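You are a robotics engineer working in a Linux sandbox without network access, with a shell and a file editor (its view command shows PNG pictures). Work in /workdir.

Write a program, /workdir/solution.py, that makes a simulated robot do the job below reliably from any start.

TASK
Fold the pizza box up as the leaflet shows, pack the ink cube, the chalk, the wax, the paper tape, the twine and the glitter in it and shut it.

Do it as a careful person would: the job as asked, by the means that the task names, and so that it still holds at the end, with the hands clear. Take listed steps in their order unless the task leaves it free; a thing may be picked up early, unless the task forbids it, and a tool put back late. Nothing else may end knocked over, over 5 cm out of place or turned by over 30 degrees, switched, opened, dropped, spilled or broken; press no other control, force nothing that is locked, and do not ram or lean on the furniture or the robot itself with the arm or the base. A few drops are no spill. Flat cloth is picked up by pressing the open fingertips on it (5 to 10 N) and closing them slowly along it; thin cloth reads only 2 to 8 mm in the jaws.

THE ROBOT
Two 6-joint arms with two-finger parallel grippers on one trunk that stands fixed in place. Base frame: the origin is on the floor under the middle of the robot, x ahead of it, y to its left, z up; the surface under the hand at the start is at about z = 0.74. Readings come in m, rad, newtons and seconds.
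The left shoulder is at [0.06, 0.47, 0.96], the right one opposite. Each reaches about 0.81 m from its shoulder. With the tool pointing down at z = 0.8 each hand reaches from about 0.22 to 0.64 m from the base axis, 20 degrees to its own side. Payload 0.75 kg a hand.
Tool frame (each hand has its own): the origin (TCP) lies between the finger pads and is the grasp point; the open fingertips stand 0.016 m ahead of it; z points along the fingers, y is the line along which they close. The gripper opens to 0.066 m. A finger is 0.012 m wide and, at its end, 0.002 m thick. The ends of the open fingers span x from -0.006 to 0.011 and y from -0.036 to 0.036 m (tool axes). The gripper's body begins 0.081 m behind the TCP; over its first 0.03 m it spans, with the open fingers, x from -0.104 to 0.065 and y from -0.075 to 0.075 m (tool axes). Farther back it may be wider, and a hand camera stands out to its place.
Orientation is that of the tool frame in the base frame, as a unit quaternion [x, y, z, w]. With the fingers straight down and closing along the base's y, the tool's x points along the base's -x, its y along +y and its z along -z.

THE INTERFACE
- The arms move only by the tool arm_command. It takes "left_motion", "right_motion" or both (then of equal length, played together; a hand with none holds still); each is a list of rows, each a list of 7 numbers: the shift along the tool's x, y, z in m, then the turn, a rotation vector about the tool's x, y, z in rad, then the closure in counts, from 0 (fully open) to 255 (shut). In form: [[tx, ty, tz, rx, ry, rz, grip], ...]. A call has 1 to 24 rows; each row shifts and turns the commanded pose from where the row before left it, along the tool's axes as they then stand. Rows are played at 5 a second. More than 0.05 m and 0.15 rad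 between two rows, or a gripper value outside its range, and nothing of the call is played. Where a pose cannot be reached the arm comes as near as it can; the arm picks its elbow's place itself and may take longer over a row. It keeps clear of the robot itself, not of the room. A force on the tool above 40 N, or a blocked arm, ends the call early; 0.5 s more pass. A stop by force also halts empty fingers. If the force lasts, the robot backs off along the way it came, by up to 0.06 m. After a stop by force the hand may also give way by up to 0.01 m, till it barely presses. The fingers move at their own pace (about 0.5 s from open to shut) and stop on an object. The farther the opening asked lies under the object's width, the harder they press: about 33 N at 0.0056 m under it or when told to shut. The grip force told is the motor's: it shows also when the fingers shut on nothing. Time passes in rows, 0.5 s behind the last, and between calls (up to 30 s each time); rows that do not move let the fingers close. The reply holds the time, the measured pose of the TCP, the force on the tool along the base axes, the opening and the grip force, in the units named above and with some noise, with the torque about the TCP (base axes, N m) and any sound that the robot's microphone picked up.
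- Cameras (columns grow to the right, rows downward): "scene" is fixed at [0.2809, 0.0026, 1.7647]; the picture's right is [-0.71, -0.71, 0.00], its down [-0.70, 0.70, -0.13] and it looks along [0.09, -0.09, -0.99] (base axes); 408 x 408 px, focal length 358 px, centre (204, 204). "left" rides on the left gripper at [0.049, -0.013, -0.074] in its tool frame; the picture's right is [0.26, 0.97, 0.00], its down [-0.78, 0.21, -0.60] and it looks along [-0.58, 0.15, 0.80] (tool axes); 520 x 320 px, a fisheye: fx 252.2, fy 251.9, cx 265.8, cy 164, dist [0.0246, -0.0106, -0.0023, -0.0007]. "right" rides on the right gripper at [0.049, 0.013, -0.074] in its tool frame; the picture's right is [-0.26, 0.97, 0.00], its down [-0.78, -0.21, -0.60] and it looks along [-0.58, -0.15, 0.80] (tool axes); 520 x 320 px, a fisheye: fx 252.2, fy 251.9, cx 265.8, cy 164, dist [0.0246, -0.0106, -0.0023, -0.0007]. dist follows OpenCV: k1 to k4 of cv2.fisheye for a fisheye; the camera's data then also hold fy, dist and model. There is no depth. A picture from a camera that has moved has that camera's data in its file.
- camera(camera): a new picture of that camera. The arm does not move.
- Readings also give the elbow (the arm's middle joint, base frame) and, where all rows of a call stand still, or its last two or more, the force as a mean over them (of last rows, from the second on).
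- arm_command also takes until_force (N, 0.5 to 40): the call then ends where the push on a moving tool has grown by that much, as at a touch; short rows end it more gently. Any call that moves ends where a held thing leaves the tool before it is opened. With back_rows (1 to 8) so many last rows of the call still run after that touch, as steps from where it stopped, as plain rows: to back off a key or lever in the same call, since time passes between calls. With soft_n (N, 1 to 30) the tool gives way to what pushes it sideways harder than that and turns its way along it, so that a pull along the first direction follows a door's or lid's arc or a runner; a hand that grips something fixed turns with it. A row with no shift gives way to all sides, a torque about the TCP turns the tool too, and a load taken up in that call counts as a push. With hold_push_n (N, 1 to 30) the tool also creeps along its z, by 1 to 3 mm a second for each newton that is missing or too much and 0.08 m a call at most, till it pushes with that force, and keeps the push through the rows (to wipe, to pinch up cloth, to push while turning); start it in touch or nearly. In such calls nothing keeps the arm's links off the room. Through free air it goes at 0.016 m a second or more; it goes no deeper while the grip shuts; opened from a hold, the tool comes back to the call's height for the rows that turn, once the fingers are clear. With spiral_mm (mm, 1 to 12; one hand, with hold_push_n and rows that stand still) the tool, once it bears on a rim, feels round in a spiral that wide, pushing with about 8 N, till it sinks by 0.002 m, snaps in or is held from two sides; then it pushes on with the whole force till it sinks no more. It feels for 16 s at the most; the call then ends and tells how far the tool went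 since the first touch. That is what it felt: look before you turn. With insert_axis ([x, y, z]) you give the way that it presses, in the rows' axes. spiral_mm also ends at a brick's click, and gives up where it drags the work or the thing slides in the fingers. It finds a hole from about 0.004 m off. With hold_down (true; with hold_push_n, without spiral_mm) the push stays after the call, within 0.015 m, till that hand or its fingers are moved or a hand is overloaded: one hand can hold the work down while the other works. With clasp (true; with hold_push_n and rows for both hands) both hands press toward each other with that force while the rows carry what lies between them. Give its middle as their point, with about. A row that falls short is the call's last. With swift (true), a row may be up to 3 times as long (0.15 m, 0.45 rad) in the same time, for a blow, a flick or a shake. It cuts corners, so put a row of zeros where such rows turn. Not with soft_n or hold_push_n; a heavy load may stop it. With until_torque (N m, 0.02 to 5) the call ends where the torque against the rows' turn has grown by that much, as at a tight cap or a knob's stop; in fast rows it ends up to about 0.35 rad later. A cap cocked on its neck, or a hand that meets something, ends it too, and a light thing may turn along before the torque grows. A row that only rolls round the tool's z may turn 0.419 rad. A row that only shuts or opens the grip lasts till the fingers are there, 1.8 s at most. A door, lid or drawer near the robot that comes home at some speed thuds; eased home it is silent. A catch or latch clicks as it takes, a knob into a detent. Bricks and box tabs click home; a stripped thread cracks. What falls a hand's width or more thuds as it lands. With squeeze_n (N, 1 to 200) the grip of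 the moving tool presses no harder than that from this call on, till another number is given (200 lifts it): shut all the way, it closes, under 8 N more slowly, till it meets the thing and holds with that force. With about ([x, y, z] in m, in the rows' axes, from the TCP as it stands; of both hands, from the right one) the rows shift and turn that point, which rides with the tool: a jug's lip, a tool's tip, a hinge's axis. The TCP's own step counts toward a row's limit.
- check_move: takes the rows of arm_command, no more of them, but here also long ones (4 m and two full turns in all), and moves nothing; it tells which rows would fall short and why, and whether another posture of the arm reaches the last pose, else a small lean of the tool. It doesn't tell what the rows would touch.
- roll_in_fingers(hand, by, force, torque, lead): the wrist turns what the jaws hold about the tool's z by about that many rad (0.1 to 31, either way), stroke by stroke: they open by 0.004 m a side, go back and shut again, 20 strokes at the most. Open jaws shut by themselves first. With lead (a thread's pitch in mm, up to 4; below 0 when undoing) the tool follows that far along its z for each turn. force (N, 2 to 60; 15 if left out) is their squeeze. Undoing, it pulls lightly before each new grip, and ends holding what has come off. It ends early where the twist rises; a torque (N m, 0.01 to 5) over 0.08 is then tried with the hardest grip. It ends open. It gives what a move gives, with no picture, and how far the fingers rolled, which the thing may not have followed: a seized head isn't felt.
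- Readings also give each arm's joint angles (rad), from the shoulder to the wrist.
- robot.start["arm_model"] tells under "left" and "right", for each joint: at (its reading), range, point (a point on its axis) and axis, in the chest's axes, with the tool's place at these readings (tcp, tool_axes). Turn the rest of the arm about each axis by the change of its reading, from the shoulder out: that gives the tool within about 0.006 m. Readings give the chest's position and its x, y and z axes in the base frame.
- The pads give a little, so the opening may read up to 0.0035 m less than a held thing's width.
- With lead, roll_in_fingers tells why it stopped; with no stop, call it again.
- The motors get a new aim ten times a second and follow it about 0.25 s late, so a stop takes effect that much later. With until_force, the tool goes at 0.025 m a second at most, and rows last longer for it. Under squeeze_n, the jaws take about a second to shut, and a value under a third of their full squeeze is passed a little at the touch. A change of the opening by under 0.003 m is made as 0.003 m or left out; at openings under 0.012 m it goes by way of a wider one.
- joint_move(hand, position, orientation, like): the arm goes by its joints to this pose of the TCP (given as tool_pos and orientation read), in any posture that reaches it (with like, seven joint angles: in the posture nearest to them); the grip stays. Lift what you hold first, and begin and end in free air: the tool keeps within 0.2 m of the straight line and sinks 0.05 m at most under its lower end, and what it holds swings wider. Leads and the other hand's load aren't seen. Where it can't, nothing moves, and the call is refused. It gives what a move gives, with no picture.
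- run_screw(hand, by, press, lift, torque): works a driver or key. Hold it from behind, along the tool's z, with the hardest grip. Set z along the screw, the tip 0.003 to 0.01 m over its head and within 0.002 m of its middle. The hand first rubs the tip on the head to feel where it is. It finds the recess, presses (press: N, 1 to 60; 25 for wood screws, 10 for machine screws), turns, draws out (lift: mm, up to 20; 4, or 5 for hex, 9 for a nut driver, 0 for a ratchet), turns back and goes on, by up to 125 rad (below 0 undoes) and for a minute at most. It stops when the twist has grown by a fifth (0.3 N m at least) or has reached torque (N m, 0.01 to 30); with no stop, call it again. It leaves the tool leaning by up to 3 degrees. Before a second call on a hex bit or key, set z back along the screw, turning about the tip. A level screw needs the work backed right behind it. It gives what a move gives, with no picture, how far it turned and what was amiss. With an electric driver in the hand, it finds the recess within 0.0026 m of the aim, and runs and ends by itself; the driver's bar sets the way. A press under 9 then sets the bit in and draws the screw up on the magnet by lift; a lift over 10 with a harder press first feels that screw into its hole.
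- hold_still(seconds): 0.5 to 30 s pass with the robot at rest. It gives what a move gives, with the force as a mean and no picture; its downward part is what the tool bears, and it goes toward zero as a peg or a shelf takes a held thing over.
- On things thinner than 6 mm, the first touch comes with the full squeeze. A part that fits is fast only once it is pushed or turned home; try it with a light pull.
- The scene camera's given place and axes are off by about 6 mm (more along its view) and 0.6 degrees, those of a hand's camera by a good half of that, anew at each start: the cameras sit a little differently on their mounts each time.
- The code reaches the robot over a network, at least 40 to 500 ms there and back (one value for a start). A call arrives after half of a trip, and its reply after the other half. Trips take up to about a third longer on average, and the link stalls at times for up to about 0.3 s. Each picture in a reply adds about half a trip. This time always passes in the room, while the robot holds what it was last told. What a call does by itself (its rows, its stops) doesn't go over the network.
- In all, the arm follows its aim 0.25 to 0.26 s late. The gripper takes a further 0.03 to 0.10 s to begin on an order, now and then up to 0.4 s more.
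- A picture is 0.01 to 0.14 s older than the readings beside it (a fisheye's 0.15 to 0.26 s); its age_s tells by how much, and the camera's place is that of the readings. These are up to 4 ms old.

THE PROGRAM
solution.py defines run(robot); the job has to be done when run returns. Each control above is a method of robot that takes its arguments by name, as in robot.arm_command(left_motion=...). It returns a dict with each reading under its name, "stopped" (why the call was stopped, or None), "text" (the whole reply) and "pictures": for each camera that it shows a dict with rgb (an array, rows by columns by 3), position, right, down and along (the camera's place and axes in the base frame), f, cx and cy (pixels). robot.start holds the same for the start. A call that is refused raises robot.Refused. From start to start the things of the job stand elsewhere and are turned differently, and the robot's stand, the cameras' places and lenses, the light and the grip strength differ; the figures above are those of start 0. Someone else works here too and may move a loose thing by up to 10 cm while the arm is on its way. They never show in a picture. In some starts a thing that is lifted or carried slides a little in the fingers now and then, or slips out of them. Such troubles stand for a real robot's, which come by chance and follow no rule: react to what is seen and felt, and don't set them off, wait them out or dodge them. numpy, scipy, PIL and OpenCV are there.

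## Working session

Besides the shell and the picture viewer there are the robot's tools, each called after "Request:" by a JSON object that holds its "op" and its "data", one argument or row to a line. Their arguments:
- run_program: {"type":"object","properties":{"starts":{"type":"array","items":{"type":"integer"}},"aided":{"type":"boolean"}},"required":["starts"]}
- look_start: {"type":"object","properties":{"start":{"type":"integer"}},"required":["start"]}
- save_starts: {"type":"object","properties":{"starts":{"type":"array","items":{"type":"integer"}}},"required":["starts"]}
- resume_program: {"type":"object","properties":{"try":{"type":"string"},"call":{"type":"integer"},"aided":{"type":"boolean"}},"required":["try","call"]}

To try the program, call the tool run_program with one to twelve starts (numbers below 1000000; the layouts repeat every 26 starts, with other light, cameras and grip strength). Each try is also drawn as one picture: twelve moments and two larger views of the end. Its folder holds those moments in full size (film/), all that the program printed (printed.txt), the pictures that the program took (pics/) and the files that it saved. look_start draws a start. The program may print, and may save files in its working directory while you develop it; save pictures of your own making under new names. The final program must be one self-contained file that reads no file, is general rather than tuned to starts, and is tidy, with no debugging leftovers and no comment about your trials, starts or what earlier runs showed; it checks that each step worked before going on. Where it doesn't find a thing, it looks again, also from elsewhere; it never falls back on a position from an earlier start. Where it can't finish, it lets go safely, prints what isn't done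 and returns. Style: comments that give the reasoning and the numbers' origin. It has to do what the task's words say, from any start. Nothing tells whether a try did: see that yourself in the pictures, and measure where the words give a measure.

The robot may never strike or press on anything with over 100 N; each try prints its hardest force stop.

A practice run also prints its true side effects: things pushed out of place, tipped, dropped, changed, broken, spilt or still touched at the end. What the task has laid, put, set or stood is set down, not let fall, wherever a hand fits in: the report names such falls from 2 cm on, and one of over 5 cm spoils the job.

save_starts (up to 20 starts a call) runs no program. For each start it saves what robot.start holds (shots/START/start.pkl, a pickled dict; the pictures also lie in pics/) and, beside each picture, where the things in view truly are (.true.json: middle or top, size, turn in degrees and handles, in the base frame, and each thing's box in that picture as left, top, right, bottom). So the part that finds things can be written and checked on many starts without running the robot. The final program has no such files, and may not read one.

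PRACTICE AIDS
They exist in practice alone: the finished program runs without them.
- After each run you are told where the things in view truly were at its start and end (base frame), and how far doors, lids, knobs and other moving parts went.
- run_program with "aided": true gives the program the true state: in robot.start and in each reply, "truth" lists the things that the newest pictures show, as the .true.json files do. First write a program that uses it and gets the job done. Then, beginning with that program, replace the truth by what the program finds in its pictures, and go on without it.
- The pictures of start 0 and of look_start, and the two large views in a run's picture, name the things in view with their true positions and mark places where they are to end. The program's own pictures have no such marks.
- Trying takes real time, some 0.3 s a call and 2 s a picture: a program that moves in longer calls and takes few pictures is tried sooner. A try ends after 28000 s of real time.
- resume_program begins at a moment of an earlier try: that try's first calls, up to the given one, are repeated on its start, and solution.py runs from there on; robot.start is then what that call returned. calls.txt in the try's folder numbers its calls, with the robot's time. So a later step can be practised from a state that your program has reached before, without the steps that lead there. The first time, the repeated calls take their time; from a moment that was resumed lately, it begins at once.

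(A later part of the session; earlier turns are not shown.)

```bash
cd /workdir && cat src/45_estimate.py src/50_hands.py
```

```text
# ---------------------------------------------------------------- the estimate

class Estimate:
    """One Gaussian belief about all that is not known exactly: each arm's joint offsets, each camera's error, the
    pose of the box and its crease angles. Every picture refines all of it by the edges of the card."""

    JOINT = {"left": slice(0, 6), "right": slice(6, 12)}
    CAMERA = {"left": slice(12, 18), "right": slice(18, 24), "scene": slice(24, 30)}
    POSE = slice(30, 33)                 # x, y, yaw
    ANGLES = slice(33, 33 + len(CREASES))

    def __init__(self, arms):
        self.arms = arms
        self.mean = np.zeros(self.ANGLES.stop)
        self.mean[self.POSE] = 0.35, 0, 0
        # The spreads of joints and cameras follow the robot's description.
        joints, hand_camera = [0.015] * 3 + [0.04] * 3, [0.0035] * 3 + [0.005] * 3
        self.cov = np.diag(np.array(2 * joints + 2 * hand_camera + [0.008] * 3 + [0.011] * 3
                                    + [0.1, 0.1, 0.5] + [0.005] * len(CREASES)) ** 2)

    def box(self, mean=None):
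        mean = self.mean if mean is None else mean
        x, y, yaw = mean[self.POSE]
        return Box(np.array([x, y, TABLE_Z + CARD / 2]), turn(UP * yaw), dict(zip(CREASES, np.degrees(mean[self.ANGLES]))))

    def expect(self, angles, spread):
        """Forget the angles of some creases and believe these, give or take so many degrees."""
        for crease, degrees in angles.items():
            i = self.ANGLES.start + CREASES.index(crease)
            self.mean[i] = np.radians(degrees)
            self.cov[i, :] = self.cov[:, i] = 0
            self.cov[i, i] = np.radians(spread) ** 2

    def loosen(self, shift, yaw, move=(0, 0, 0)):
        """The box has made this move, give or take so much (m, degrees)."""
        self.mean[self.POSE] += [*move[:2], np.radians(move[2])]
        self.cov[self.POSE, self.POSE] += np.diag([shift, shift, np.radians(yaw)]) ** 2

    def unsettle(self, creases, degrees):
        """These creases may have turned by about so much."""
        for crease in creases:
            i = self.ANGLES.start + CREASES.index(crease)
            self.cov[i, i] += np.radians(degrees) ** 2

    def drift(self, arm):
        """The joints' offsets change a little with the posture."""
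        part = self.JOINT[arm.name]
        self.cov[part, part] += np.eye(6) * 0.001 ** 2

    def view(self, camera, picture, mean=None, q=None):
        """The camera as it truly lay; for a hand's camera q are the joint readings (else found from the picture)."""
        mean = self.mean if mean is None else mean
        error = mean[self.CAMERA[camera]]
        if camera == "scene":
            return View(picture).moved(error)
        arm = self.arms[camera]
        q = self.joints_at(camera, picture) if q is None else q
        position, axes = mount(arm.side)
        p, R, _, _ = arm.chain.links(q + mean[self.JOINT[camera]], position + error[:3])
        return View(picture, p, R @ turn(error[3:]) @ axes)

    def joints_at(self, camera, picture):
        arm, given = self.arms[camera], View(picture)
        position, axes = mount(arm.side)
        tool = Rotation.from_matrix(given.axes @ axes.T).as_matrix()
        return arm.chain.solve(given.position + tool @ (TIP - position), tool)[0]

    def believe(self, mean, cov):
        self.mean, self.cov = mean, cov
        for name, arm in self.arms.items():
            arm.offset = mean[self.JOINT[name]].copy()

    def see_fingers(self, camera, picture, colours):
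        """Refine a hand camera's place on its mount by where it shows the wide open fingers."""
        part, mean = self.CAMERA[camera], self.mean.copy()
        position, axes = mount(self.arms[camera].side)

        def view(error):
            return View(picture, position + error[:3], turn(error[3:]) @ axes)

        def residual(error):
            return ((view(error).project(FINGER_POINTS) - target) * normal).sum(1)[found]

        for reach in (24, 14, 8, 5, 3):
            target, normal, found = finger_edges(colours, view(mean[part]), reach)
            for _ in range(3):
                r = residual(mean[part])
                J = np.zeros((len(r), len(mean)))
                J[:, part] = np.transpose([residual(mean[part] + 1e-5 * e) - r for e in np.eye(6)]) / 1e-5
                mean, cov = gauss_newton(self.mean, self.cov, mean, r, J, max(0.6, reach / 5))
        if (np.abs(r) < 1).sum() > 0.6 * len(found):
            self.believe(mean, cov)

    def fit(self, camera, picture, colours, reach, names=NAMES):
        """The belief that best fits the edges of these panels in a picture, searched for within so many pixels at
        first: mean, covariance, the view, and the share of the expected edge points that were found."""
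        size = len(self.mean)
        q = None if camera == "scene" else self.joints_at(camera, picture)
        # Six more unknowns hold for this picture alone: play in the joints moves the camera a little.
        play = np.repeat([0.0005, 0.002], 3) * (0.2 if camera == "scene" else 1.0)
        prior, prior_cov = np.r_[self.mean, np.zeros(6)], np.diag(np.r_[np.zeros(size), play ** 2])
        prior_cov[:size, :size] = self.cov
        mean, cov, nudges = prior, prior_cov, np.eye(size + 6) * 1e-5
        of_view = np.r_[self.CAMERA[camera], self.JOINT.get(camera, slice(0, 0)), size:size + 6]

        def view(m):
            return self.view(camera, picture, m, q).moved(m[size:])

        def residual(seen_from, places):
            return ((seen_from.project(places) - target) * normal).sum(1)

        for reach in np.round(np.geomspace(reach, 2.5, int(np.log(reach) * 2.2))):
            edges = expected_edges(view(mean), self.box(mean), colours, names)
            shift, found = card_edges(colours, edges, reach)
            if found.sum() < 12:
                return self.mean, self.cov, view(prior), 0.0
            points, panels, uv, normal = (part[found] for part in edges)
            target = uv + shift[found, None] * normal
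            seen_from, places = view(mean), self.box(mean).place(points, panels)
            r, J = residual(seen_from, places), np.zeros((len(points), size + 6))
            for i in of_view:
                J[:, i] = (residual(view(mean + nudges[i]), places) - r) / 1e-5
            for i in range(self.POSE.start, size):
                J[:, i] = (residual(seen_from, self.box(mean + nudges[i]).place(points, panels)) - r) / 1e-5
            for _ in range(3):
                mean, cov = gauss_newton(prior, prior_cov, mean, r, J, max(0.6, reach / 5))
                r = residual(view(mean), self.box(mean).place(points, panels))
        return mean[:size], cov[:size, :size], view(mean), (np.abs(r) < 1.5).sum() / len(found)


def gauss_newton(prior, prior_cov, mean, residual, J, noise):
    """One step toward the best fit. Far residuals count little; neighbours on an edge count as a third each."""
    weight = 1 / (1 + (residual / noise) ** 2) / noise ** 2 / 3
    information = np.linalg.inv(prior_cov)
    cov = np.linalg.inv(information + J.T @ (J * weight[:, None]))
    return mean - cov @ (J.T @ (weight * residual) + information @ (mean - prior)), (cov + cov.T) / 2


def edge_score(view, box, colours, names):
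    """The edge points of these panels that are found where the box would show them, less a third of the rest."""
    _, found = card_edges(colours, expected_edges(view, box, colours, names), 3)
    return found.sum() - (~found).sum() / 3


def states(ranges):
    """All combinations of the angles that some creases may have."""
    return [dict(zip(ranges, angles)) for angles in product(*ranges.values())]


# ---------------------------------------------------------------- moving

def line(start, end, step=0.03):
    """Aims on the straight way from one aim to another, the last included."""
    rotation = turn_of(end.R @ start.R.T)
    count = int(max(np.linalg.norm(end.p - start.p) / step, np.linalg.norm(rotation) / 0.12)) + 1
    return [Aim(start.p + (end.p - start.p) * s, turn(rotation * s) @ start.R,
                start.width + (end.width - start.width) * s, end.push) for s in np.arange(1, count + 1) / count]


def swing(arm, start, end):
    """Aims on the way that turns each joint evenly from one aim to another."""
    (a, b), _ = arm.chain.solve(np.array([start.p, end.p]), np.array([start.R, end.R]))
    count = int(np.abs(b - a).max() / 0.11) + 1
    places, axes, _, _ = arm.chain.links(np.linspace(a, b, count + 1)[1:])
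    return [Aim(p, R, end.width) for p, R in zip(places, axes)]


def raised(aim, height):
    return Aim(aim.p + UP * height, aim.R, aim.width)


def backed(aim, distance):
    return Aim(aim.p - aim.R[:, 2] * distance, aim.R, aim.width)


def staying(push):
    """The aim of a hand that stays where it is and only changes its push."""
    return Aim(None, None, None, push)


def through(aims, step=0.03):
    """Aims on the straight ways from each of these aims to the next."""
    return [aim for start, end in zip(aims, aims[1:]) for aim in line(start, end, step)]


class Hands:
    """Both arms and the robot that moves them."""

    def __init__(self, robot):
        self.robot = robot
        self.arms = {name: Arm(name, robot.start) for name in ("left", "right")}
        self.left, self.right = self.arms["left"], self.arms["right"]
        self.heard = ""

    def other(self, arm):
        return self.right if arm is self.left else self.left

    def take(self, reply):
        for arm in self.arms.values():
            arm.read(reply)
        self.heard += reply.get("heard") or ""
        return reply

    def jump(self, arm, aim):
        """Go to an aim in free air by the robot's own planner. This also sets the command to a known pose."""
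        arm.restart(arm.solve([aim])[0][0] - arm.offset)
        at, axes, _, _ = arm.chain.links(arm.command, np.zeros(3))
        self.take(self.robot.joint_move(hand=arm.name, position=at.tolist(),
                                        orientation=Rotation.from_matrix(axes).as_quat().tolist(),
                                        like=np.insert(arm.command, 2, 0.0).tolist()))
        arm.in_step = True

    def follow(self, paths, rest=0, **options):
        """Play a list of aims for one or both arms together, one a row, then `rest` rows that stand still."""
        commands = {arm: arm.commands(aims) for arm, aims in paths.items()}
        rows = {arm: [] for arm in paths}
        for i in range(max(map(len, commands.values())) + rest):
            due = {arm: c[min(i, len(c) - 1)] for arm, c in commands.items()}
            sizes = [np.linalg.norm(arm.step(q), axis=1) / [0.045, 0.135] for arm, (q, _) in due.items()]
            for left in range(int(np.max(sizes)) + 1, 0, -1):
                for arm, (q, width) in due.items():
                    rows[arm].append(arm.row(arm.command + (q - arm.command) / left, width))
        for i in range(0, max(map(len, rows.values())), 24):
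            motions = {arm.name + "_motion": r[i:i + 24] for arm, r in rows.items()}
            reply = self.take(self.robot.arm_command(**motions, **options))
            for arm in paths:
                arm.in_step &= f"{arm.name} hand out of reach" not in reply["text"]
            if reply["stopped"]:
                # The robot has dropped both commands and starts anew from about where the hands are.
                for arm in self.arms.values():
                    arm.restart(arm.q)
                raise (Slipped if "left the tool" in reply["stopped"] else Failed)(reply["stopped"].split(";")[0])
        return reply

    def rub(self, paths, rest=0, **options):
        """Play aims along which card may come between the pads and leave them again. The robot takes that for a slip
        and ends the call, so the calls are kept short."""
        count = max(map(len, paths.values()))
        for i in range(0, count, 4):
            with suppress(Slipped):
                self.follow({arm: aims[i:i + 4] for arm, aims in paths.items()}, rest * (i + 4 >= count), **options)

    def move(self, arm, *aims, step=0.03, **options):
        """Go straight from aim to aim."""
        return self.follow({arm: through([arm.goal, *aims], step)}, **options)

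    def wait(self, seconds):
        self.take(self.robot.hold_still(seconds=seconds))

    def picture(self, camera):
        return self.robot.camera(camera=camera)["pictures"][camera]
```

```bash
cd /workdir && cat src/60_strokes.py
```

```text
# ---------------------------------------------------------------- strokes

TIP_HALF = 5.2 * MM                  # half the width of a fingertip's edge
HOLD = -21.0 * UP                    # N; with less the push on an edge slides the box


def astride(crease, lean, sideways, flip):
    """Tool axes with one finger beyond the other as seen from the crease. The tips lean toward the crease by `lean`
    and along it by `sideways` degrees; `flip` (1 or -1) picks the side on which the camera rides."""
    y = flip * crease.out
    upright = np.array([np.cross(y, -crease.up), y, -crease.up]).T
    return about(crease.axis, -lean) @ about(crease.out, sideways) @ upright


def one_finger(crease, R, width, tip, outer=1, push=None):
    """The aim that puts the lowest part of the outer (1) or inner (-1) fingertip's pad at a point."""
    finger = R[:, 1] * np.sign(R[:, 1] @ crease.out) * outer * width / 2
    corner = -R[:, 0] * TIP_HALF * np.clip(R[:, 0] @ crease.up / 0.1, -1, 1)
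    return Aim(tip - finger - corner, R, width, push)


def holds(box, arm, spots):
    """Ways (price, aims) to press a panel down with the shut fingertips, at one of the spots (price, panel, x, y)."""
    options = []
    away = bearing(box.at(*spots[0][2:], 0) - arm.chain.shoulder)
    for lean, swerve, roll in product((15, 28, 42), (-35, 0, 35), (0, 90, -90, 180)):
        R = attitude(away + swerve, lean, away + swerve + roll)
        lowest = (finger_points(0.0) @ R.T)[:, 2].min()
        for price, panel, x, y in spots:
            aim = Aim(box.at(x, y, 3) - UP * lowest, R, 0.0, HOLD)
            options.append((price + abs(lean - 22) / 400 + abs(swerve) / 1000 + abs(roll) / 2000, [backed(aim, 0.06), aim]))
    return options


def on_flank(point, heading, lean, roll, inward, force):
    """Aims that press the flank of the shut fingers on the top of a wall. Fingertips would dig into the card."""
    R = attitude(heading, lean, heading + roll)
    flank = finger_points(0.0, 0.015, 2)[1::2] @ R.T
    aim = Aim(point - flank[np.argmin(flank @ (UP + 0.3 * inward))], R, 0.0, force * (0.15 * inward - UP))
    return [raised(aim, 0.02), aim]


def sweep(box, name, start, end):
    """Points of the card that stand off the table while a crease goes from one angle to another."""
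    return np.vstack([box.standing()] + [box.bent({name: a}).standing(carried_by(name)) for a in np.linspace(start, end, 5)])


class Stroke:
    """A way for one hand to bend the crease `name` to the angle `end`, touching only the panels `touches`.
    outline(box) gives a few aims that span the room it needs, the first of them in free air."""

    def __init__(self, arm, name, end, station=0, sideways=0, flip=1, price=0.0):
        """`station` is the hand's place along the crease (mm); for `sideways` and `flip` see astride."""
        self.arm, self.name, self.end, self.touches = arm, name, end, carried_by(name)
        self.station, self.sideways, self.flip, self.price = station, sideways, flip, price

    @classmethod
    def options(cls, arms, name, end, stations):
        return [cls(arm, name, end, station, sideways, flip, abs(sideways) / 150 + abs(station - stations[0]) / 300)
                for arm, station, sideways, flip in product(arms, stations, (0, -15, 15, -30, 30), (1, -1))]

    def helps(self, box, other):
        """For each job of the other hand: its options, the card that is in its way, the working hand's aims meanwhile."""
        spots = [spot for spot in self.hold_spots() if depth_in(spot[1], spot[2:]) >= 12]
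        return [(holds(box, other, spots), sweep(box, self.name, box.angles[self.name], self.end), self.outline(box))]


class FlapStroke(Stroke):
    """Raises a flap that lies on the table and bends it over, with the pad of one open finger. No fingertip gets under
    card that lies flat: the pad first lifts the cut edge by friction till the crease keeps a little of the bend."""

    LEAN = 6            # degrees; with 25 the edge slips off the pad
    LIFT = 22           # degrees; some 8 of them stay

    @property
    def length(self):
        """From the crease to the cut edge, in mm."""
        return WALL if self.name.startswith("side") else 31

    def hand(self, crease, degrees, tip, push):
        """The idle finger stays over the card; as the flap rises it can come in and make room for the other hand."""
        width = np.interp(degrees, [40, 80], [OPEN, 0.024])
        return one_finger(crease, astride(crease, self.LEAN, self.sideways, self.flip), width, tip, push=push)

    def on_edge(self, box, degrees, force=0.0, off=0.0):
        """The fingertip against the cut edge, or `off` metres clear of it, pushing toward the crease."""
        crease = Crease(box, self.name)
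        way = crease.way(degrees)
        return self.hand(crease, degrees, crease.face(self.station, self.length, degrees) + off * way, -force * way)

    def behind(self, box, degrees, force=0.0, off=0.0):
        """The finger behind the flap. Its edge slides up the pad as it rises; past upright the tip pushes its face."""
        crease = Crease(box, self.name)
        edge = crease.face(self.station, self.length, degrees)
        depth = min((0.27 * self.length + abs(self.sideways) / 15 * (degrees > 55)) * MM, edge[2] - TABLE_Z)
        inward = crease.way(max(degrees, 90) + 90)
        tip = edge - depth * crease.way(max(degrees, 90 - self.LEAN)) - off * inward
        return self.hand(crease, degrees, tip, force * inward)

    def tip(self, crease, now):
        return now.p - one_finger(crease, now.R, now.width, np.zeros(3)).p

    def bent(self, box, now):
        """The flap's angle by where the fingertip behind it has got to."""
        crease = Crease(box, self.name)
        return crease.angle(self.tip(crease, now))

    def lifted(self, box, now):
        """While lifting: the flap's angle by the fingertip's height, and how far (m) that has run on toward the crease."""
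        crease = Crease(box, self.name)
        tip = self.tip(crease, now) - crease.origin
        angle = np.arcsin(np.clip((tip @ crease.up + 0.0005) / (self.length * MM), -1, 1))
        return np.degrees(angle), self.length * MM * np.cos(angle) - tip @ crease.out

    def hold_spots(self):
        """Off the line of the push the box would turn, and far from the crease it would tip."""
        parent, point, axis, _ = PANELS[self.name]
        along, inward = np.abs(axis), np.array([axis[1], -axis[0]])
        return [(abs(aside) / 80 + (deep - 70) / 200, parent, *(point + (self.station + aside) * along + deep * inward))
                for aside in (0, -20, 20) for deep in (75, 95, 115)]

    def outline(self, box):
        start = self.behind(box, box.angles[self.name], off=0.004)
        return [raised(start, 0.04), start] + [self.behind(box, a) for a in np.linspace(45, self.end, 4)]


class EarStroke(Stroke):
    """Pinches an ear and turns it about its crease. A mere push would tip the limp side over instead, till the ear's
    corner digs into the floor."""

    RADIUS, HEIGHT = 35, 23              # mm of the fingertips from the ear's crease and from the side's

    def __init__(self, arm, name, end, upright, flip):
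        """The side is kept at `upright` degrees meanwhile: the more it leans out, the farther the hand reaches."""
        super().__init__(arm, name, end, flip=flip, price=(86 - upright) / 40)
        self.upright, self.side, self.sign = upright, PANELS[name][0], 1 if name[-1] == "+" else -1
        self.touches = [name, self.side]

    @classmethod
    def options(cls, arms, name, end):
        return [cls(arm, name, end, upright, flip) for arm, upright, flip in product(arms, (86, 78, 70), (1, -1))]

    def aim(self, box, degrees, width=0.0, upright=None):
        crease = Crease(box.bent({self.side: upright or self.upright}), self.name)
        y, z = self.flip * crease.way(degrees + 90), -self.sign * crease.along
        tip = crease.origin + (self.RADIUS * crease.way(degrees) - (HALF_Y + self.HEIGHT) * z) * MM
        return Aim(tip, np.array([np.cross(y, z), y, z]).T, width)

    def hold_spots(self):
        return [(abs(x) / 300 + y / 500, "floor", x, -self.sign * y) for x in (0, -25, 25) for y in (5, 35)]

    def outline(self, box):
        start = self.aim(box, box.angles[self.name], OPEN)
        return ([raised(start, 0.04), start._replace(width=0.04)] + [self.aim(box, a) for a in np.linspace(30, self.end, 5)]
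                + [self.last(box)])

    def last(self, box):
        """A crease stays anywhere within some 8 degrees of its rest, so the side is left as upright as it will stay."""
        return self.aim(box, 90, upright=89)


class FrontStroke(FlapStroke):
    """Raises the front wall by the inner wall's edge. Of the three creases in a row the one that is bent furthest
    first gives for good. That has to be the wall top's, so the finger keeps low and pushes the edge inward."""

    LIFT, length = 25, 83
    # The front wall's angle, the bend above it, how far the tip is below the edge (mm), and the push (N).
    BREAK = np.array([(2, 2, 4, 9), (8, 14, 4, 10), (12, 28, 4, 11), (12, 55, 7, 7.5)])
    # Then the finger takes a deeper hold and follows the wall's own arc. With a bend over 90 only the top would give.
    RAISE = np.array([(2, 35, 20, 4), (16, 58, 20, 5), (45, 60, 20, 5), (85, 60, 20, 5)])

    def against(self, box, wall, bend, depth, force=0.0, off=0.0):
        crease = Crease(box, "front")
        edge = Crease(box.bent({"front": wall}), "top").face(self.station, 44, bend)
        depth = min((depth + abs(self.sideways) / 15) * MM, edge[2] - TABLE_Z)
        inward = crease.way(max(wall + bend, 90) + 90)
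        tip = edge - depth * crease.way(max(wall + bend, 90 - self.LEAN)) - off * inward
        width = np.interp(wall + bend, [40, 100], [OPEN, 0.036])
        return one_finger(crease, astride(crease, self.LEAN, self.sideways, self.flip), width, tip, push=force * inward)

    def outline(self, box):
        start = self.against(box, *self.BREAK[0], off=0.005)
        return [raised(start, 0.04), start] + [self.against(box, *node) for node in self.RAISE[1:]]


class RollStroke(Stroke):
    """Rolls the wall top and the inner wall over. One fingertip bends them while the other comes down outside the
    front wall, so that in the end the doubled wall stands between the pads. The other hand then presses its ridge."""

    # Angles of front wall, wall top and inner wall; the fingertip's distance from the inner wall's crease and the
    # outer pad's gap to the wall (mm); the push (N) across the inner wall.
    PATH = np.array([(86, 52, 10, 25, 12, 4),        # upright first, or the inner wall would drag the ears in
                     (88, 55, 30, 26, 10, 6),
                     (89, 48, 65, 26, 7, 7.5),       # the inner wall breaks over the ears and sweeps them back
                     (89, 52, 88, 26, 5, 3)])
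    LATCH = 31                                       # N at the most; the tabs click at about 27
    SHUT = (90, 60, 120, 26, 0)

    @classmethod
    def options(cls, arms):
        strokes = [cls(arm, "front", 90, station * arm.side, sideways * arm.side, flip, abs(sideways - 15) / 100 + (55 - station) / 200)
                   for arm, station, sideways, flip in product(arms, (45, 55), (5, 15, 25), (1, -1))]
        for stroke in strokes:
            stroke.touches += ["front ear+", "front ear-"]
        return strokes

    def aim(self, box, wall, top, bend, radius, gap, force=0.0, off=0.0):
        crease, inner = Crease(box, "front"), Crease(box.bent({"front": wall, "top": top}), "inner")
        outward, total = inner.way(bend - 90), wall + top + bend
        # Leaning, the outer finger reaches lower than the inner one.
        R = astride(crease, np.interp(total, [100, 150, 200, 245], [5, 25, 25, 0]), self.sideways, self.flip)
        tip = inner.face(self.station, radius, bend) + (off + np.interp(total, [150, 200], [0.002, 0])) * outward
        # The outer pad meets the wall at its upper corner or with its tip.
        corner, jaws, normal = crease.face(self.station, WALL, wall) - tip, self.flip * R[:, 1], crease.way(wall - 90)
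        width = max(corner @ jaws, corner @ normal / (jaws @ normal)) + gap * MM
        width = np.clip(width * np.interp(total, [115, 145], [0, 1]), 0, OPEN)
        return one_finger(crease, R, width, tip, outer=-1, push=-force * outward)

    def start(self, box):
        return *(box.angles[name] for name in carried_by("front")), 25, 12, 0

    def hold_spots(self):
        return [(abs(y - self.station) / 300 + x / 300, "floor", x, y) for x in (10, 35) for y in range(-60, 61, 30)]

    def helps(self, box, other):
        presses = [(y / 500 + (60 - lean) / 100 + abs(across - 50) / 300,
                    on_flank(box.at(-63, y * other.side, 45.5), box.yaw - (90 - across) * other.side, lean, roll, box.axes[:, 0], self.LATCH))
                   for y, lean, across, roll in product((20, 35, 50), (50, 55, 60), (35, 50, 65), (90, -90))]
        return super().helps(box, other) + [(presses, box.standing(carried_by("back")), [self.aim(box, *self.SHUT)])]

    def outline(self, box):
        start = self.aim(box, *self.start(box), off=0.016)
        return [raised(start, 0.04), start] + [self.aim(box, *node) for node in (*self.PATH[[0, 2]], self.SHUT)]


class BackStroke(Stroke):
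    """Raises the back wall, with the lid in line with it, by pinching a wing. The wing turns between the pads."""

    HEIGHT, OVERLAP = 22, 9                        # mm: the pivot off the lid, and the tips beyond it

    @classmethod
    def options(cls, arms, end):
        return [cls(arm, "back", end, 160, lean, flip, lean / 200) for arm, lean, flip in product(arms, (0, 15, 30), (1, -1))]

    def aim(self, box, degrees, width=0.0):
        bent, wing = box.bent({"back": degrees}), "wing" + self.arm.mark
        crease = Crease(bent, wing)
        pivot = crease.origin + (self.station * crease.along + self.HEIGHT * crease.way(bent.angles[wing])) * MM
        R = astride(Crease(box.bent({"back": 0}), wing), 0, 0, self.flip)
        R = about(Crease(box, "back").axis, np.interp(degrees, [0, 90], [self.sideways, 44])) @ R
        return Aim(pivot + R[:, 2] * self.OVERLAP * MM, R, width)

    def hold_spots(self):
        return [(abs(x - 10) / 300 + y / 300, "floor", x, -self.arm.side * y) for x in (-20, 0, 20) for y in (25, 45)]

    def outline(self, box):
        start = self.aim(box, box.angles["back"], 0.03)
        return [raised(start._replace(width=OPEN), 0.04), start] + [self.aim(box, a) for a in np.linspace(30, self.end, 4)]


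class LidStroke(Stroke):
    """Pushes the lid shut from behind with the far finger, while the near one tucks the flap in. The other hand holds
    the box down by a side wall at first, and stands behind the back wall during the tuck."""

    LENGTH, DEPTH = 129, 25                        # mm: the lid, and the far fingertip below its edge
    BENT = 108                                     # degrees; from 100 on the flap's edge clears the inner wall
    RADIUS = 66 * np.tan(np.radians(BENT - 90)) - 2          # mm of the near fingertip below the flap's crease
    LOWERED, TUCKED = 66, 79                       # the lid's angles; at 75 the flap's edge is level with the wall top
    # The tuck, as arguments of jig: the near pad closes in and bends the flap, the lid sinks, the pad lets go.
    TUCK = np.array([(LOWERED, 38, 0, 1.5), (LOWERED, 16, 1.5, 1.5), (LOWERED, 6, 3, 1.5), (LOWERED, 0, 5, 1), (LOWERED + 2, 0, 11, 1),
                     (74, 0, 11, 1.5), (TUCKED, 0, 11, 2.5), (TUCKED, 0, 4, 3), (TUCKED, 8, 0, 3)])

    def aim(self, box, wall, bend, force=0.0, off=0.0):
        """The far fingertip on the lid. The hand leans more and more, which keeps the near one above the flap."""
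        crease, total = Crease(box, "back"), wall + bend
        edge = Crease(box.bent({"back": wall}), "lid").face(self.station, self.LENGTH, bend)
        inward = crease.way(max(total, 90) + 90)
        tip = edge - self.DEPTH * MM * crease.way(max(total, 84)) - off * inward
        R = astride(crease, np.interp(total, [110, 145], [6, 22]), self.sideways, self.flip)
        return one_finger(crease, R, OPEN, tip, push=force * inward)

    def jig(self, box, bend, short=0.0, along=0.0, down=1.0):
        """The far fingertip on the lid and the near pad flat on the bent flap, or `short` mm before it. Once the pad
        touches the flap's root it sets the flap's angle, however hard it pushes along the lid (N)."""
        crease, bent = Crease(box, "back"), box.bent({"back": 90, "lid": bend})
        forward = crease.way(90 + bend)
        near = Crease(bent, "flap").face(self.station, self.RADIUS, self.BENT) + short * MM * forward
        R = astride(crease, 180 - bend - self.BENT, self.sideways, self.flip)
        return one_finger(crease, R, OPEN, near, outer=-1, push=down * crease.way(180 + bend) - along * forward)

    def helps(self, box, other):
        inward, behind = -other.side * box.axes[:, 1], box.axes[:, 0]
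        downs = [((60 - lean) / 100 + abs(swerve) / 300,
                  on_flank(box.at(-25, other.side * 85, 40.5), bearing(inward) + swerve, lean, roll, inward, 14))
                 for lean, swerve, roll in product((50, 55, 60), (-30, -15, 0, 15, 30), (90, -90))]
        stops = []
        for lean, back in product((15, 30, 45), (0, 90, 180, 270)):
            R = attitude(bearing(inward), lean, box.yaw + back)
            nearest = (finger_points(0.0, 0.018, 2) @ R.T @ behind).min()
            stop = Aim(box.at(70.5, self.station, 26) - nearest * behind, R, 0.0)
            clear = stop._replace(p=stop.p + 0.012 * behind)
            stops.append((lean / 300, [raised(clear, 0.04), clear, stop]))
        upright, outline = box.bent({"back": 90}), self.outline(box)
        return [(downs, np.vstack([upright.bent({"lid": a}).standing(self.touches) for a in (0, 15, 30, 45)]), outline[:5]),
                (stops, np.zeros((0, 3)), outline[5:])]

    def outline(self, box):
        start = self.aim(box, box.angles["back"], box.angles["lid"], off=0.015)
        return ([raised(start, 0.05), start] + [self.aim(box, 90, a) for a in (0, 22, 45, self.LOWERED)]
                + [self.jig(box, *self.TUCK[0]), self.jig(box, self.TUCKED)])


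def side_grips(box, arm):
    """Ways (price, aim) to pinch the side wall that is nearer to an arm."""
    crease, angle = Crease(box, "side" + arm.mark), box.angles["side" + arm.mark]
    return [(abs(station) / 300 + abs(sideways) / 150,
             Aim(crease.origin + (station * crease.along + 24 * crease.way(angle)) * MM, astride(crease, 90 - angle, sideways, flip), 0.03))
            for station, sideways, flip in product((0, -30, 30), (0, -15, 15, -30, 30), (1, -1))]
```

```bash
cd /workdir && cat src/70_job.py
```

```text
# ---------------------------------------------------------------- looking and getting about

class Workshop:
    """What the robot knows of the table, how it finds that out, and how the hands get about."""

    def __init__(self, robot):
        self.hands = Hands(robot)
        self.arms = list(self.hands.arms.values())
        self.estimate = Estimate(self.hands.arms)
        self.boards, self.leaflet, self.things = [], None, {}
        self.holder = None               # the arm that presses the box down

    @property
    def box(self):
        return self.estimate.box()

    def clutter(self, but=None):
        """All that stands beside the box and in it."""
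        boards = [line_of(corners[i], corners[i - 1], 0.005) for corners in self.boards for i in range(4)]
        things = [seen.foot + share * top_rim(thing)[0] @ about(UP, seen.yaw).T + UP * thing.height * MM
                  for thing, seen in self.things.items() if thing is not but for share in (1, 0.5)]
        leaflet = []
        if self.leaflet:                 # it leans back by a quarter of its height or more, and is 0.3 m high
            foot = line_of(*self.leaflet, 0.012)
            leaflet = [foot + h * (UP + 0.25 * toward(bearing(foot[-1] - foot[0]) - 90)) for h in np.arange(0, 0.3, 0.012)]
        return [Obstacle(np.vstack(parts), *room) for parts, room in
                ((boards, (0.005, -0.002)), (things, (0.008, 0.0)), (leaflet, (0.016, 0.005))) if parts]

    def obstacles(self, box, without=(), but=None):
        return self.clutter(but) + [Obstacle(box.standing([name for name in NAMES if name not in without]), 0.008)]

    def home(self, arm):
        """Over its own shoulder's side of the table, where it hides nothing from the scene camera."""
        return Aim(np.array([0.28, arm.side * 0.5, 0.95]), attitude(0, 0, 0), OPEN)

    def travel(self, arm, end):
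        """Bring a hand through free air to an aim, clear of the box and of the other arm."""
        if not arm.in_step:
            with suppress(self.hands.robot.Refused):
                self.hands.jump(arm, arm.now)
        other, start = self.hands.other(arm), arm.goal
        obstacles = self.obstacles(self.box) + [arm_obstacle(other, [other.goal])]

        def route(height, by_home):
            stops = [raised(a, max(0, TABLE_Z + height - a.p[2])) for a in (start, end)]
            stops[1:1] = [self.home(arm)] * by_home
            middle = [aim for a, b in zip(stops, stops[1:]) for aim in swing(arm, a, b._replace(width=end.width))]
            return line(start, stops[0]) + middle + line(stops[-1], end)

        options = [(height + 0.3 * by_home, (height, by_home)) for height in (0, 0.08, 0.14, 0.22) for by_home in (0, 1)]
        found = cheapest(options, lambda choice, limit: crowding(arm, route(*choice)[1::2], obstacles, limit))
        if not found:
            raise Failed(f"no free way for the {arm.name} hand")
        self.hands.follow({arm: route(*found[0][1])}, rest=1)
        if not arm.in_step or np.linalg.norm(arm.now.p - end.p) > 0.01:
            self.hands.jump(arm, end)
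        self.estimate.drift(arm)

    def park(self, arm):
        if np.linalg.norm(arm.goal.p - self.home(arm).p) > 0.05:
            self.travel(arm, self.home(arm))

    def turn_to(self, arm, target, distance=0.1, roll=0):
        """Bring a hand's camera to where it shows the target beyond the open fingertips."""
        away, options = bearing(target - arm.chain.shoulder), []
        for lean, swerve, turned, more in product((10, 25, 40), (0, -30, 30), range(-180, 180, 45), (0, 0.04, 0.08)):
            R = attitude(away + swerve, lean, away + swerve + turned)
            aim = Aim(target - R @ [-0.25, 0, 1] * (distance + more), R, OPEN)
            options.append((abs(wrap(swerve + turned - roll)) / 200 + lean / 300 + abs(swerve) / 300 + 5 * more, [aim]))
        self.park(self.hands.other(arm))
        _, aims = roomiest(arm, options, self.clutter() + [Obstacle(self.box.standing(), 0.03, 0.012)])
        if aims is None:
            raise Failed(f"the {arm.name} hand finds no place to look from")
        self.travel(arm, aims[0])

    def shoot(self, arm):
        """A picture from a hand that stands still, and its colours."""
        picture = self.hands.picture(arm.name)
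        colours = Colours(picture)
        if arm.opening > OPEN - 0.001:
            self.estimate.see_fingers(arm.name, picture, colours)
        return picture, colours

    def look(self, arm, sought=None, reach=30):
        """Refine the belief by a hand's picture, and tell whether the box was made out in it. `sought` lists the
        states to try for creases that may lie far from the belief."""
        estimate, (picture, colours) = self.estimate, self.shoot(arm)
        loose = [name for crease in sought[0] for name in carried_by(crease)] if sought else []
        mean, cov, view, share = estimate.fit(arm.name, picture, colours, reach, [n for n in NAMES if n not in loose])
        if sought:
            box = estimate.box(mean)
            best = max(sought, key=lambda state: edge_score(view, box.bent(state), colours, NAMES))
            if edge_score(view, box.bent(best), colours, loose) < 6:
                return False
            estimate.expect(best, 3)
            mean, cov, view, share = estimate.fit(arm.name, picture, colours, reach)
        if share > 0.5:
            estimate.believe(mean, cov)
        return share > 0.5

    def nearest_arm(self, point):
        return min(self.arms, key=lambda arm: np.linalg.norm(point - arm.chain.shoulder))

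    def measure(self, sought, arm=None):
        """Find the angles of some creases: by a hand that is over them, else from other places."""
        if arm and self.look(arm, sought):
            return
        self.let_go()
        first = next(iter(sought[0]))
        middle = self.box.bent(sought[len(sought) // 2]).on(first, RINGS[first].mean(0))
        for roll in (0, 70, -70):
            self.turn_to(self.nearest_arm(middle), middle, 0.08, roll)
            if self.look(self.nearest_arm(middle), sought):
                return
        raise Failed(f"the {first} is not to be made out")

    def watch(self, turns_tried=range(-24, 25, 4)):
        """Find the box in a picture from the scene camera. Tells whether it is no longer where it was believed."""
        estimate, picture = self.estimate, self.hands.picture("scene")
        colours = Colours(picture)
        move, score, still = find_box(estimate.view("scene", picture), colours, self.box, turns_tried)
        moved = score > still + 0.1 and score > 0.3
        if moved:
            estimate.loosen(0.02, 6, move)
            estimate.believe(*estimate.fit("scene", picture, colours, 5)[:2])
        return moved

    def survey(self):
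        """With both hands out of the way, find all that is on the table."""
        for arm in self.arms:
            self.park(arm)
        self.watch(range(-60, 61, 3))
        estimate, picture = self.estimate, self.hands.picture("scene")
        colours = Colours(picture)
        mean, cov, view, share = estimate.fit("scene", picture, colours, 5)
        if share < 0.5:
            raise Failed("the box is not to be seen")
        estimate.believe(mean, cov)
        self.boards = find_boards(view, colours)
        self.leaflet = find_leaflet(view, colours, box_outlines(self.box) + self.boards) or self.leaflet
        for thing in THINGS:
            if not self.packed(thing):
                places = [(corners.mean(0), 0.14) for corners in self.boards]
                seen = max((find_thing(view, colours, thing, *place) for place in places), key=lambda s: s.score, default=None)
                if seen is None or seen.score < 0.3:
                    seen = find_thing(view, colours, thing, np.array([0.42, 0, TABLE_Z]), 0.5)
                self.things[thing] = seen

    def packed(self, thing):
        """Whether a thing was last seen on the box's floor, clear of where the flap (x) and the wings (y) will go."""
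        if thing not in self.things:
            return False
        seen = self.things[thing]
        rim = self.box.local(seen.foot + top_rim(thing)[0] @ about(UP, seen.yaw).T)
        return -52 < rim[:, 0].min() and rim[:, 0].max() < 64 and np.abs(rim[:, 1]).max() < 78

    def calibrate(self):
        """Learn each arm's errors from views of the flat blank, nearer and nearer and with the wrist turned."""
        for arm in self.arms:
            for x, distance, roll in ((30, 0.2, 0), (60, 0.14, 80), (-20, 0.11, -80), (20, 0.09, 0)):
                self.turn_to(arm, self.box.at(x, 50 * arm.side, 0), distance, roll)
                self.look(arm, reach=45)

    # -- holding the box down

    def hold(self, arm, aims):
        """Press the box down with the shut fingertips; the aims were made for the box as it is believed now."""
        box = self.box
        self.travel(arm, aims[0])
        self.look(arm)
        self.holder = arm
        self.press(arm, box.carry(aims, self.box)[-1])
        arm.way[:] = 0                   # from here on the joints' friction helps to hold the box, whichever way

    def press(self, arm, aim):
        """Come down on something and push as the aim asks, counting from where the fingers truly meet it."""
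        near, way = line(arm.goal, raised(aim, 0.006)), unit(aim.push)
        self.hands.follow({arm: near + line(near[-1], aim._replace(push=None), 0.003) + [aim._replace(push=f * way) for f in (3, 6)]})
        arm.wanted = arm.q.copy()
        self.hands.follow({arm: [staying(push) for push in np.linspace(6 * way, aim.push, 3)[1:]]})

    def braced(self, arm, aims):
        """Both hands' parts when one pushes on the box: the one that holds it down pushes back along the table."""
        pushes = [np.zeros(3) if aim.push is None else aim.push for aim in aims]
        return {arm: aims, self.holder: [staying(HOLD - 0.8 * push * [1, 1, 0]) for push in pushes]}

    def push(self, arm, aims):
        self.hands.follow(self.braced(arm, aims))

    def let_go(self):
        arm, self.holder = self.holder, None
        if arm:
            lifted = raised(arm.goal, 0.008)
            self.hands.follow({arm: [raised(arm.goal, 0.003), lifted] + line(lifted, backed(arm.goal, 0.06))})

    def withdraw(self):
        """After a mishap: ease all pushes, let go of any card and lift both hands straight out."""
        self.holder = None
        for arm in self.arms:
            with suppress(Failed, self.hands.robot.Refused):
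                here = arm.now._replace(width=min(OPEN, arm.opening + 0.012) if arm.opening > 0.001 else 0.0)
                if here.p[2] < TABLE_Z + 0.12:
                    self.hands.follow({arm: [here]}, rest=3, squeeze_n=200)
                    self.hands.move(arm, raised(backed(here, 0.02), 0.045), step=0.01)
        self.estimate.loosen(0.01, 5)
        self.estimate.unsettle([name for name in CREASES if self.box.angles[name] > 5], 4)


# ---------------------------------------------------------------- planning

Plan = namedtuple("Plan", "total stroke helps box")
# The slides that are weighed: along x and y, and the turn in degrees.
SLIDES = np.array(list(product(np.arange(-8, 9) * 0.015, np.arange(-7, 8) * 0.015, range(-40, 41, 8))))


def slid(points, box, moves):
    """Points that ride with the box, after each of these moves."""
    return (points - box.origin) @ turns(UP, np.radians(-moves[:, 2])) + (box.origin + moves * [1, 1, 0])[:, None]


def strain(arm, options, box, moves):
    """For each move of the box, the rough cost of an arm's best option (price, aims): by its reach and the base plate."""
    best = np.full(len(moves), np.inf)
    for price, aims in options:
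        wrists = slid(np.array([aim.p + aim.R @ arm.chain.wrist_in_tool for aim in aims]), box, moves)
        room = arm.chain.span - np.linalg.norm(wrists - arm.chain.shoulder, axis=-1).max(1)
        points = np.vstack([hand_points(aim) for aim in aims])
        low = points[points[:, 2] < PLATE_Z + 0.01]
        gap = slid(low[cv2.convexHull(np.float32(low[:, :2]), returnPoints=False)[:, 0]], box, moves)[..., 0].min(1) - PLATE_X
        best = np.minimum(best, price + tight(room / 0.03) + tight(gap / 0.02))
    return best


class Planner(Workshop):
    """Picks the stroke for each step, and slides the box to where both hands have room for it."""

    def plan(self, box, strokes):
        """The stroke, with the other hand's part in it, that leaves the most room with the box in this pose."""
        best, still = Plan(NO_ROOM, None, None, box), self.obstacles(box, strokes[0].touches)
        good = [pair for arm in self.arms for pair in cheapest([(s.price, s) for s in strokes if s.arm is arm],
                                                               lambda s, limit: crowding(arm, s.outline(box), still, limit), 3)]
        for total, stroke in sorted(good, key=lambda pair: pair[0]):
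            other, helps = self.hands.other(stroke.arm), []
            for options, card, working in stroke.helps(box, other) if total < best.total else []:
                obstacles = [arm_obstacle(stroke.arm, working), Obstacle(card, 0.008)] + still[:-1]
                more, aims = roomiest(other, options, obstacles, best.total - total)
                total, helps = total + more, helps + [aims]
            if total < best.total:
                best = Plan(total, stroke, helps, box)
        return best

    def gaps(self, box, moves):
        """For each move, the room (m) between the box's footprint and all beside it, the table's near edge included."""
        points = np.vstack(box_outlines(box))
        corners = np.float32(points[points[:, 2] < TABLE_Z + 0.03, :2])
        hull = cv2.approxPolyDP(cv2.convexHull(corners), 0.001, True)[:, 0]
        normals = np.array([unit([b[1] - a[1], a[0] - b[0]]) for a, b in zip(hull, np.roll(hull, -1, 0))])
        others = np.vstack([obstacle.points for obstacle in self.clutter()] + [PLATE_EDGE * [1, 1, 0] + [0.02, 0, TABLE_Z]])
        others = others[(others[:, 2] < TABLE_Z + 0.03) & (np.abs(box.local(others)[:, :2]) > [69, 86]).any(1)][::2]
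        seen_from_box = (others - box.origin - (moves * [1, 1, 0])[:, None]) @ turns(UP, np.radians(moves[:, 2])) + box.origin
        return (np.float32(seen_from_box[..., :2] @ normals.T) - (normals * hull).sum(1)).max(-1).min(-1)

    def grip_for(self, box, move):
        """The cost, the arm and the aim for pinching a side wall and sliding the box by a move."""
        best, lid = (NO_ROOM, None, None), Obstacle(box.standing(carried_by("back")), 0.008)
        for arm in self.arms:
            if box.angles["side" + arm.mark] > 65:
                options = [(price + lid.price(hand_gap(aim, lid.points)),
                            [raised(aim, 0.05), aim, *box.carry([aim, raised(aim, 0.05)], box.slid(move))])
                           for price, aim in side_grips(box, arm)]
                total, aims = roomiest(arm, options, self.clutter(), best[0])
                best = (total, arm, aims[1]) if aims else best
        return best

    def better_place(self, strokes, now):
        """The slide after which a step costs least, if that is under what it costs now."""
        box, rough = self.box, np.inf
        gaps, least = self.gaps(box, SLIDES), min(0.003, self.gaps(box, np.zeros((1, 3)))[0] - 0.002)
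        moves, gaps = SLIDES[gaps > least], gaps[gaps > least]
        for arm in {stroke.arm for stroke in strokes}:
            own, other = [s for s in strokes if s.arm is arm], self.hands.other(arm)
            helps = min(own, key=lambda s: s.price).helps(box, other)
            rough = np.minimum(rough, strain(arm, [(s.price, s.outline(box)) for s in own], box, moves)
                               + sum(strain(other, options[::max(1, len(options) // 40) | 1], box, moves) for options, _, _ in helps))
        # Square and midway between the arms, the box is more likely to suit the steps after this one, too.
        rough += (0.5 * tight((gaps - least) / (0.016 - least)) + np.abs(box.origin[1] + moves[:, 1]) + np.abs(box.yaw + moves[:, 2]) / 150
                  + 0.3 * np.linalg.norm(moves[:, :2], axis=1))
        best, tried = (now, None), []
        for move in moves[np.argsort(rough)[:300]]:
            if len(tried) >= (3 if best[0] < 1.5 else 8):
                break
            new = all((np.abs(move - old) > [0.02, 0.02, 10]).any() for old in tried)
            if new and self.gaps(box, np.outer(np.linspace(0, 1, 8), move)).min() > least:
                tried.append(move)
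                effort = 0.3 + 0.3 * self.grip_for(box, move)[0]
                total = self.plan(box.slid(move), strokes).total + effort if effort < 1.2 else np.inf
                best = (total, move) if total < best[0] else best
        return best[1]

    def slide(self, move):
        """Take the box by a side wall and slide it over the table."""
        hands, planned = self.hands, self.box
        _, arm, grip = self.grip_for(planned, move)
        self.park(hands.other(arm))
        self.arrive(arm, raised(grip._replace(width=OPEN), 0.05))
        box, end = self.box, planned.slid(move)
        grip, = planned.carry([grip], box)
        move = np.array([*(end.origin - box.origin)[:2], end.yaw - box.yaw])
        hands.move(arm, grip, step=0.015)
        hands.follow({arm: [grip._replace(width=0.0)]}, rest=4, squeeze_n=15)
        if arm.opening < 0.0005:
            raise Failed("the fingers missed the side wall")
        inside = [thing for thing in self.things if self.packed(thing)]
        steps = np.linspace(0, 1, 6 + int(max(np.linalg.norm(move[:2]) / 0.01, abs(move[2]) / 3)))
        hands.follow({arm: [box.carry([grip._replace(width=0.0)], box.slid(move * s))[0] for s in steps]})
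        self.estimate.loosen(0.005, 3, move)
        for thing in inside:
            seen = self.things[thing]
            self.things[thing] = seen._replace(foot=slid(seen.foot[None], box, move[None])[0, 0], yaw=seen.yaw + move[2])
        hands.follow({arm: [arm.goal._replace(width=0.03)]}, rest=2, squeeze_n=200)
        hands.move(arm, raised(arm.goal._replace(width=OPEN), 0.05), rest=1)
        self.look(arm)

    def arrive(self, arm, aim):
        """Go to where a hand starts work on the box, and make sure that the box is still there."""
        self.travel(arm, aim)
        if self.watch():
            raise Failed("the box has been moved")
        if not self.look(arm):
            raise Failed(f"the {arm.name} hand does not make out the box")

    def arrange(self, strokes):
        """The plan for a step, with the box slid to a better place if the room is scant here."""
        plan = self.plan(self.box, strokes)
        for _ in range(2):
            move = self.better_place(strokes, plan.total) if plan.total > 1.4 else None
            if move is None:
                break
            self.slide(move)
            plan = self.plan(self.box, strokes)
            if plan.total < 2:
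                break
        if plan.stroke is None:
            raise NoRoom("the hands have no room for it")
        return plan

    def get_ready(self, strokes):
        """Plan a step, hold the box down and bring the working hand over its start."""
        self.let_go()
        plan = self.arrange(strokes)
        arm = plan.stroke.arm
        self.park(arm)
        self.hold(self.hands.other(arm), plan.box.carry(plan.helps[0], self.box))
        self.arrive(arm, plan.stroke.outline(self.box)[0])
        return plan
```

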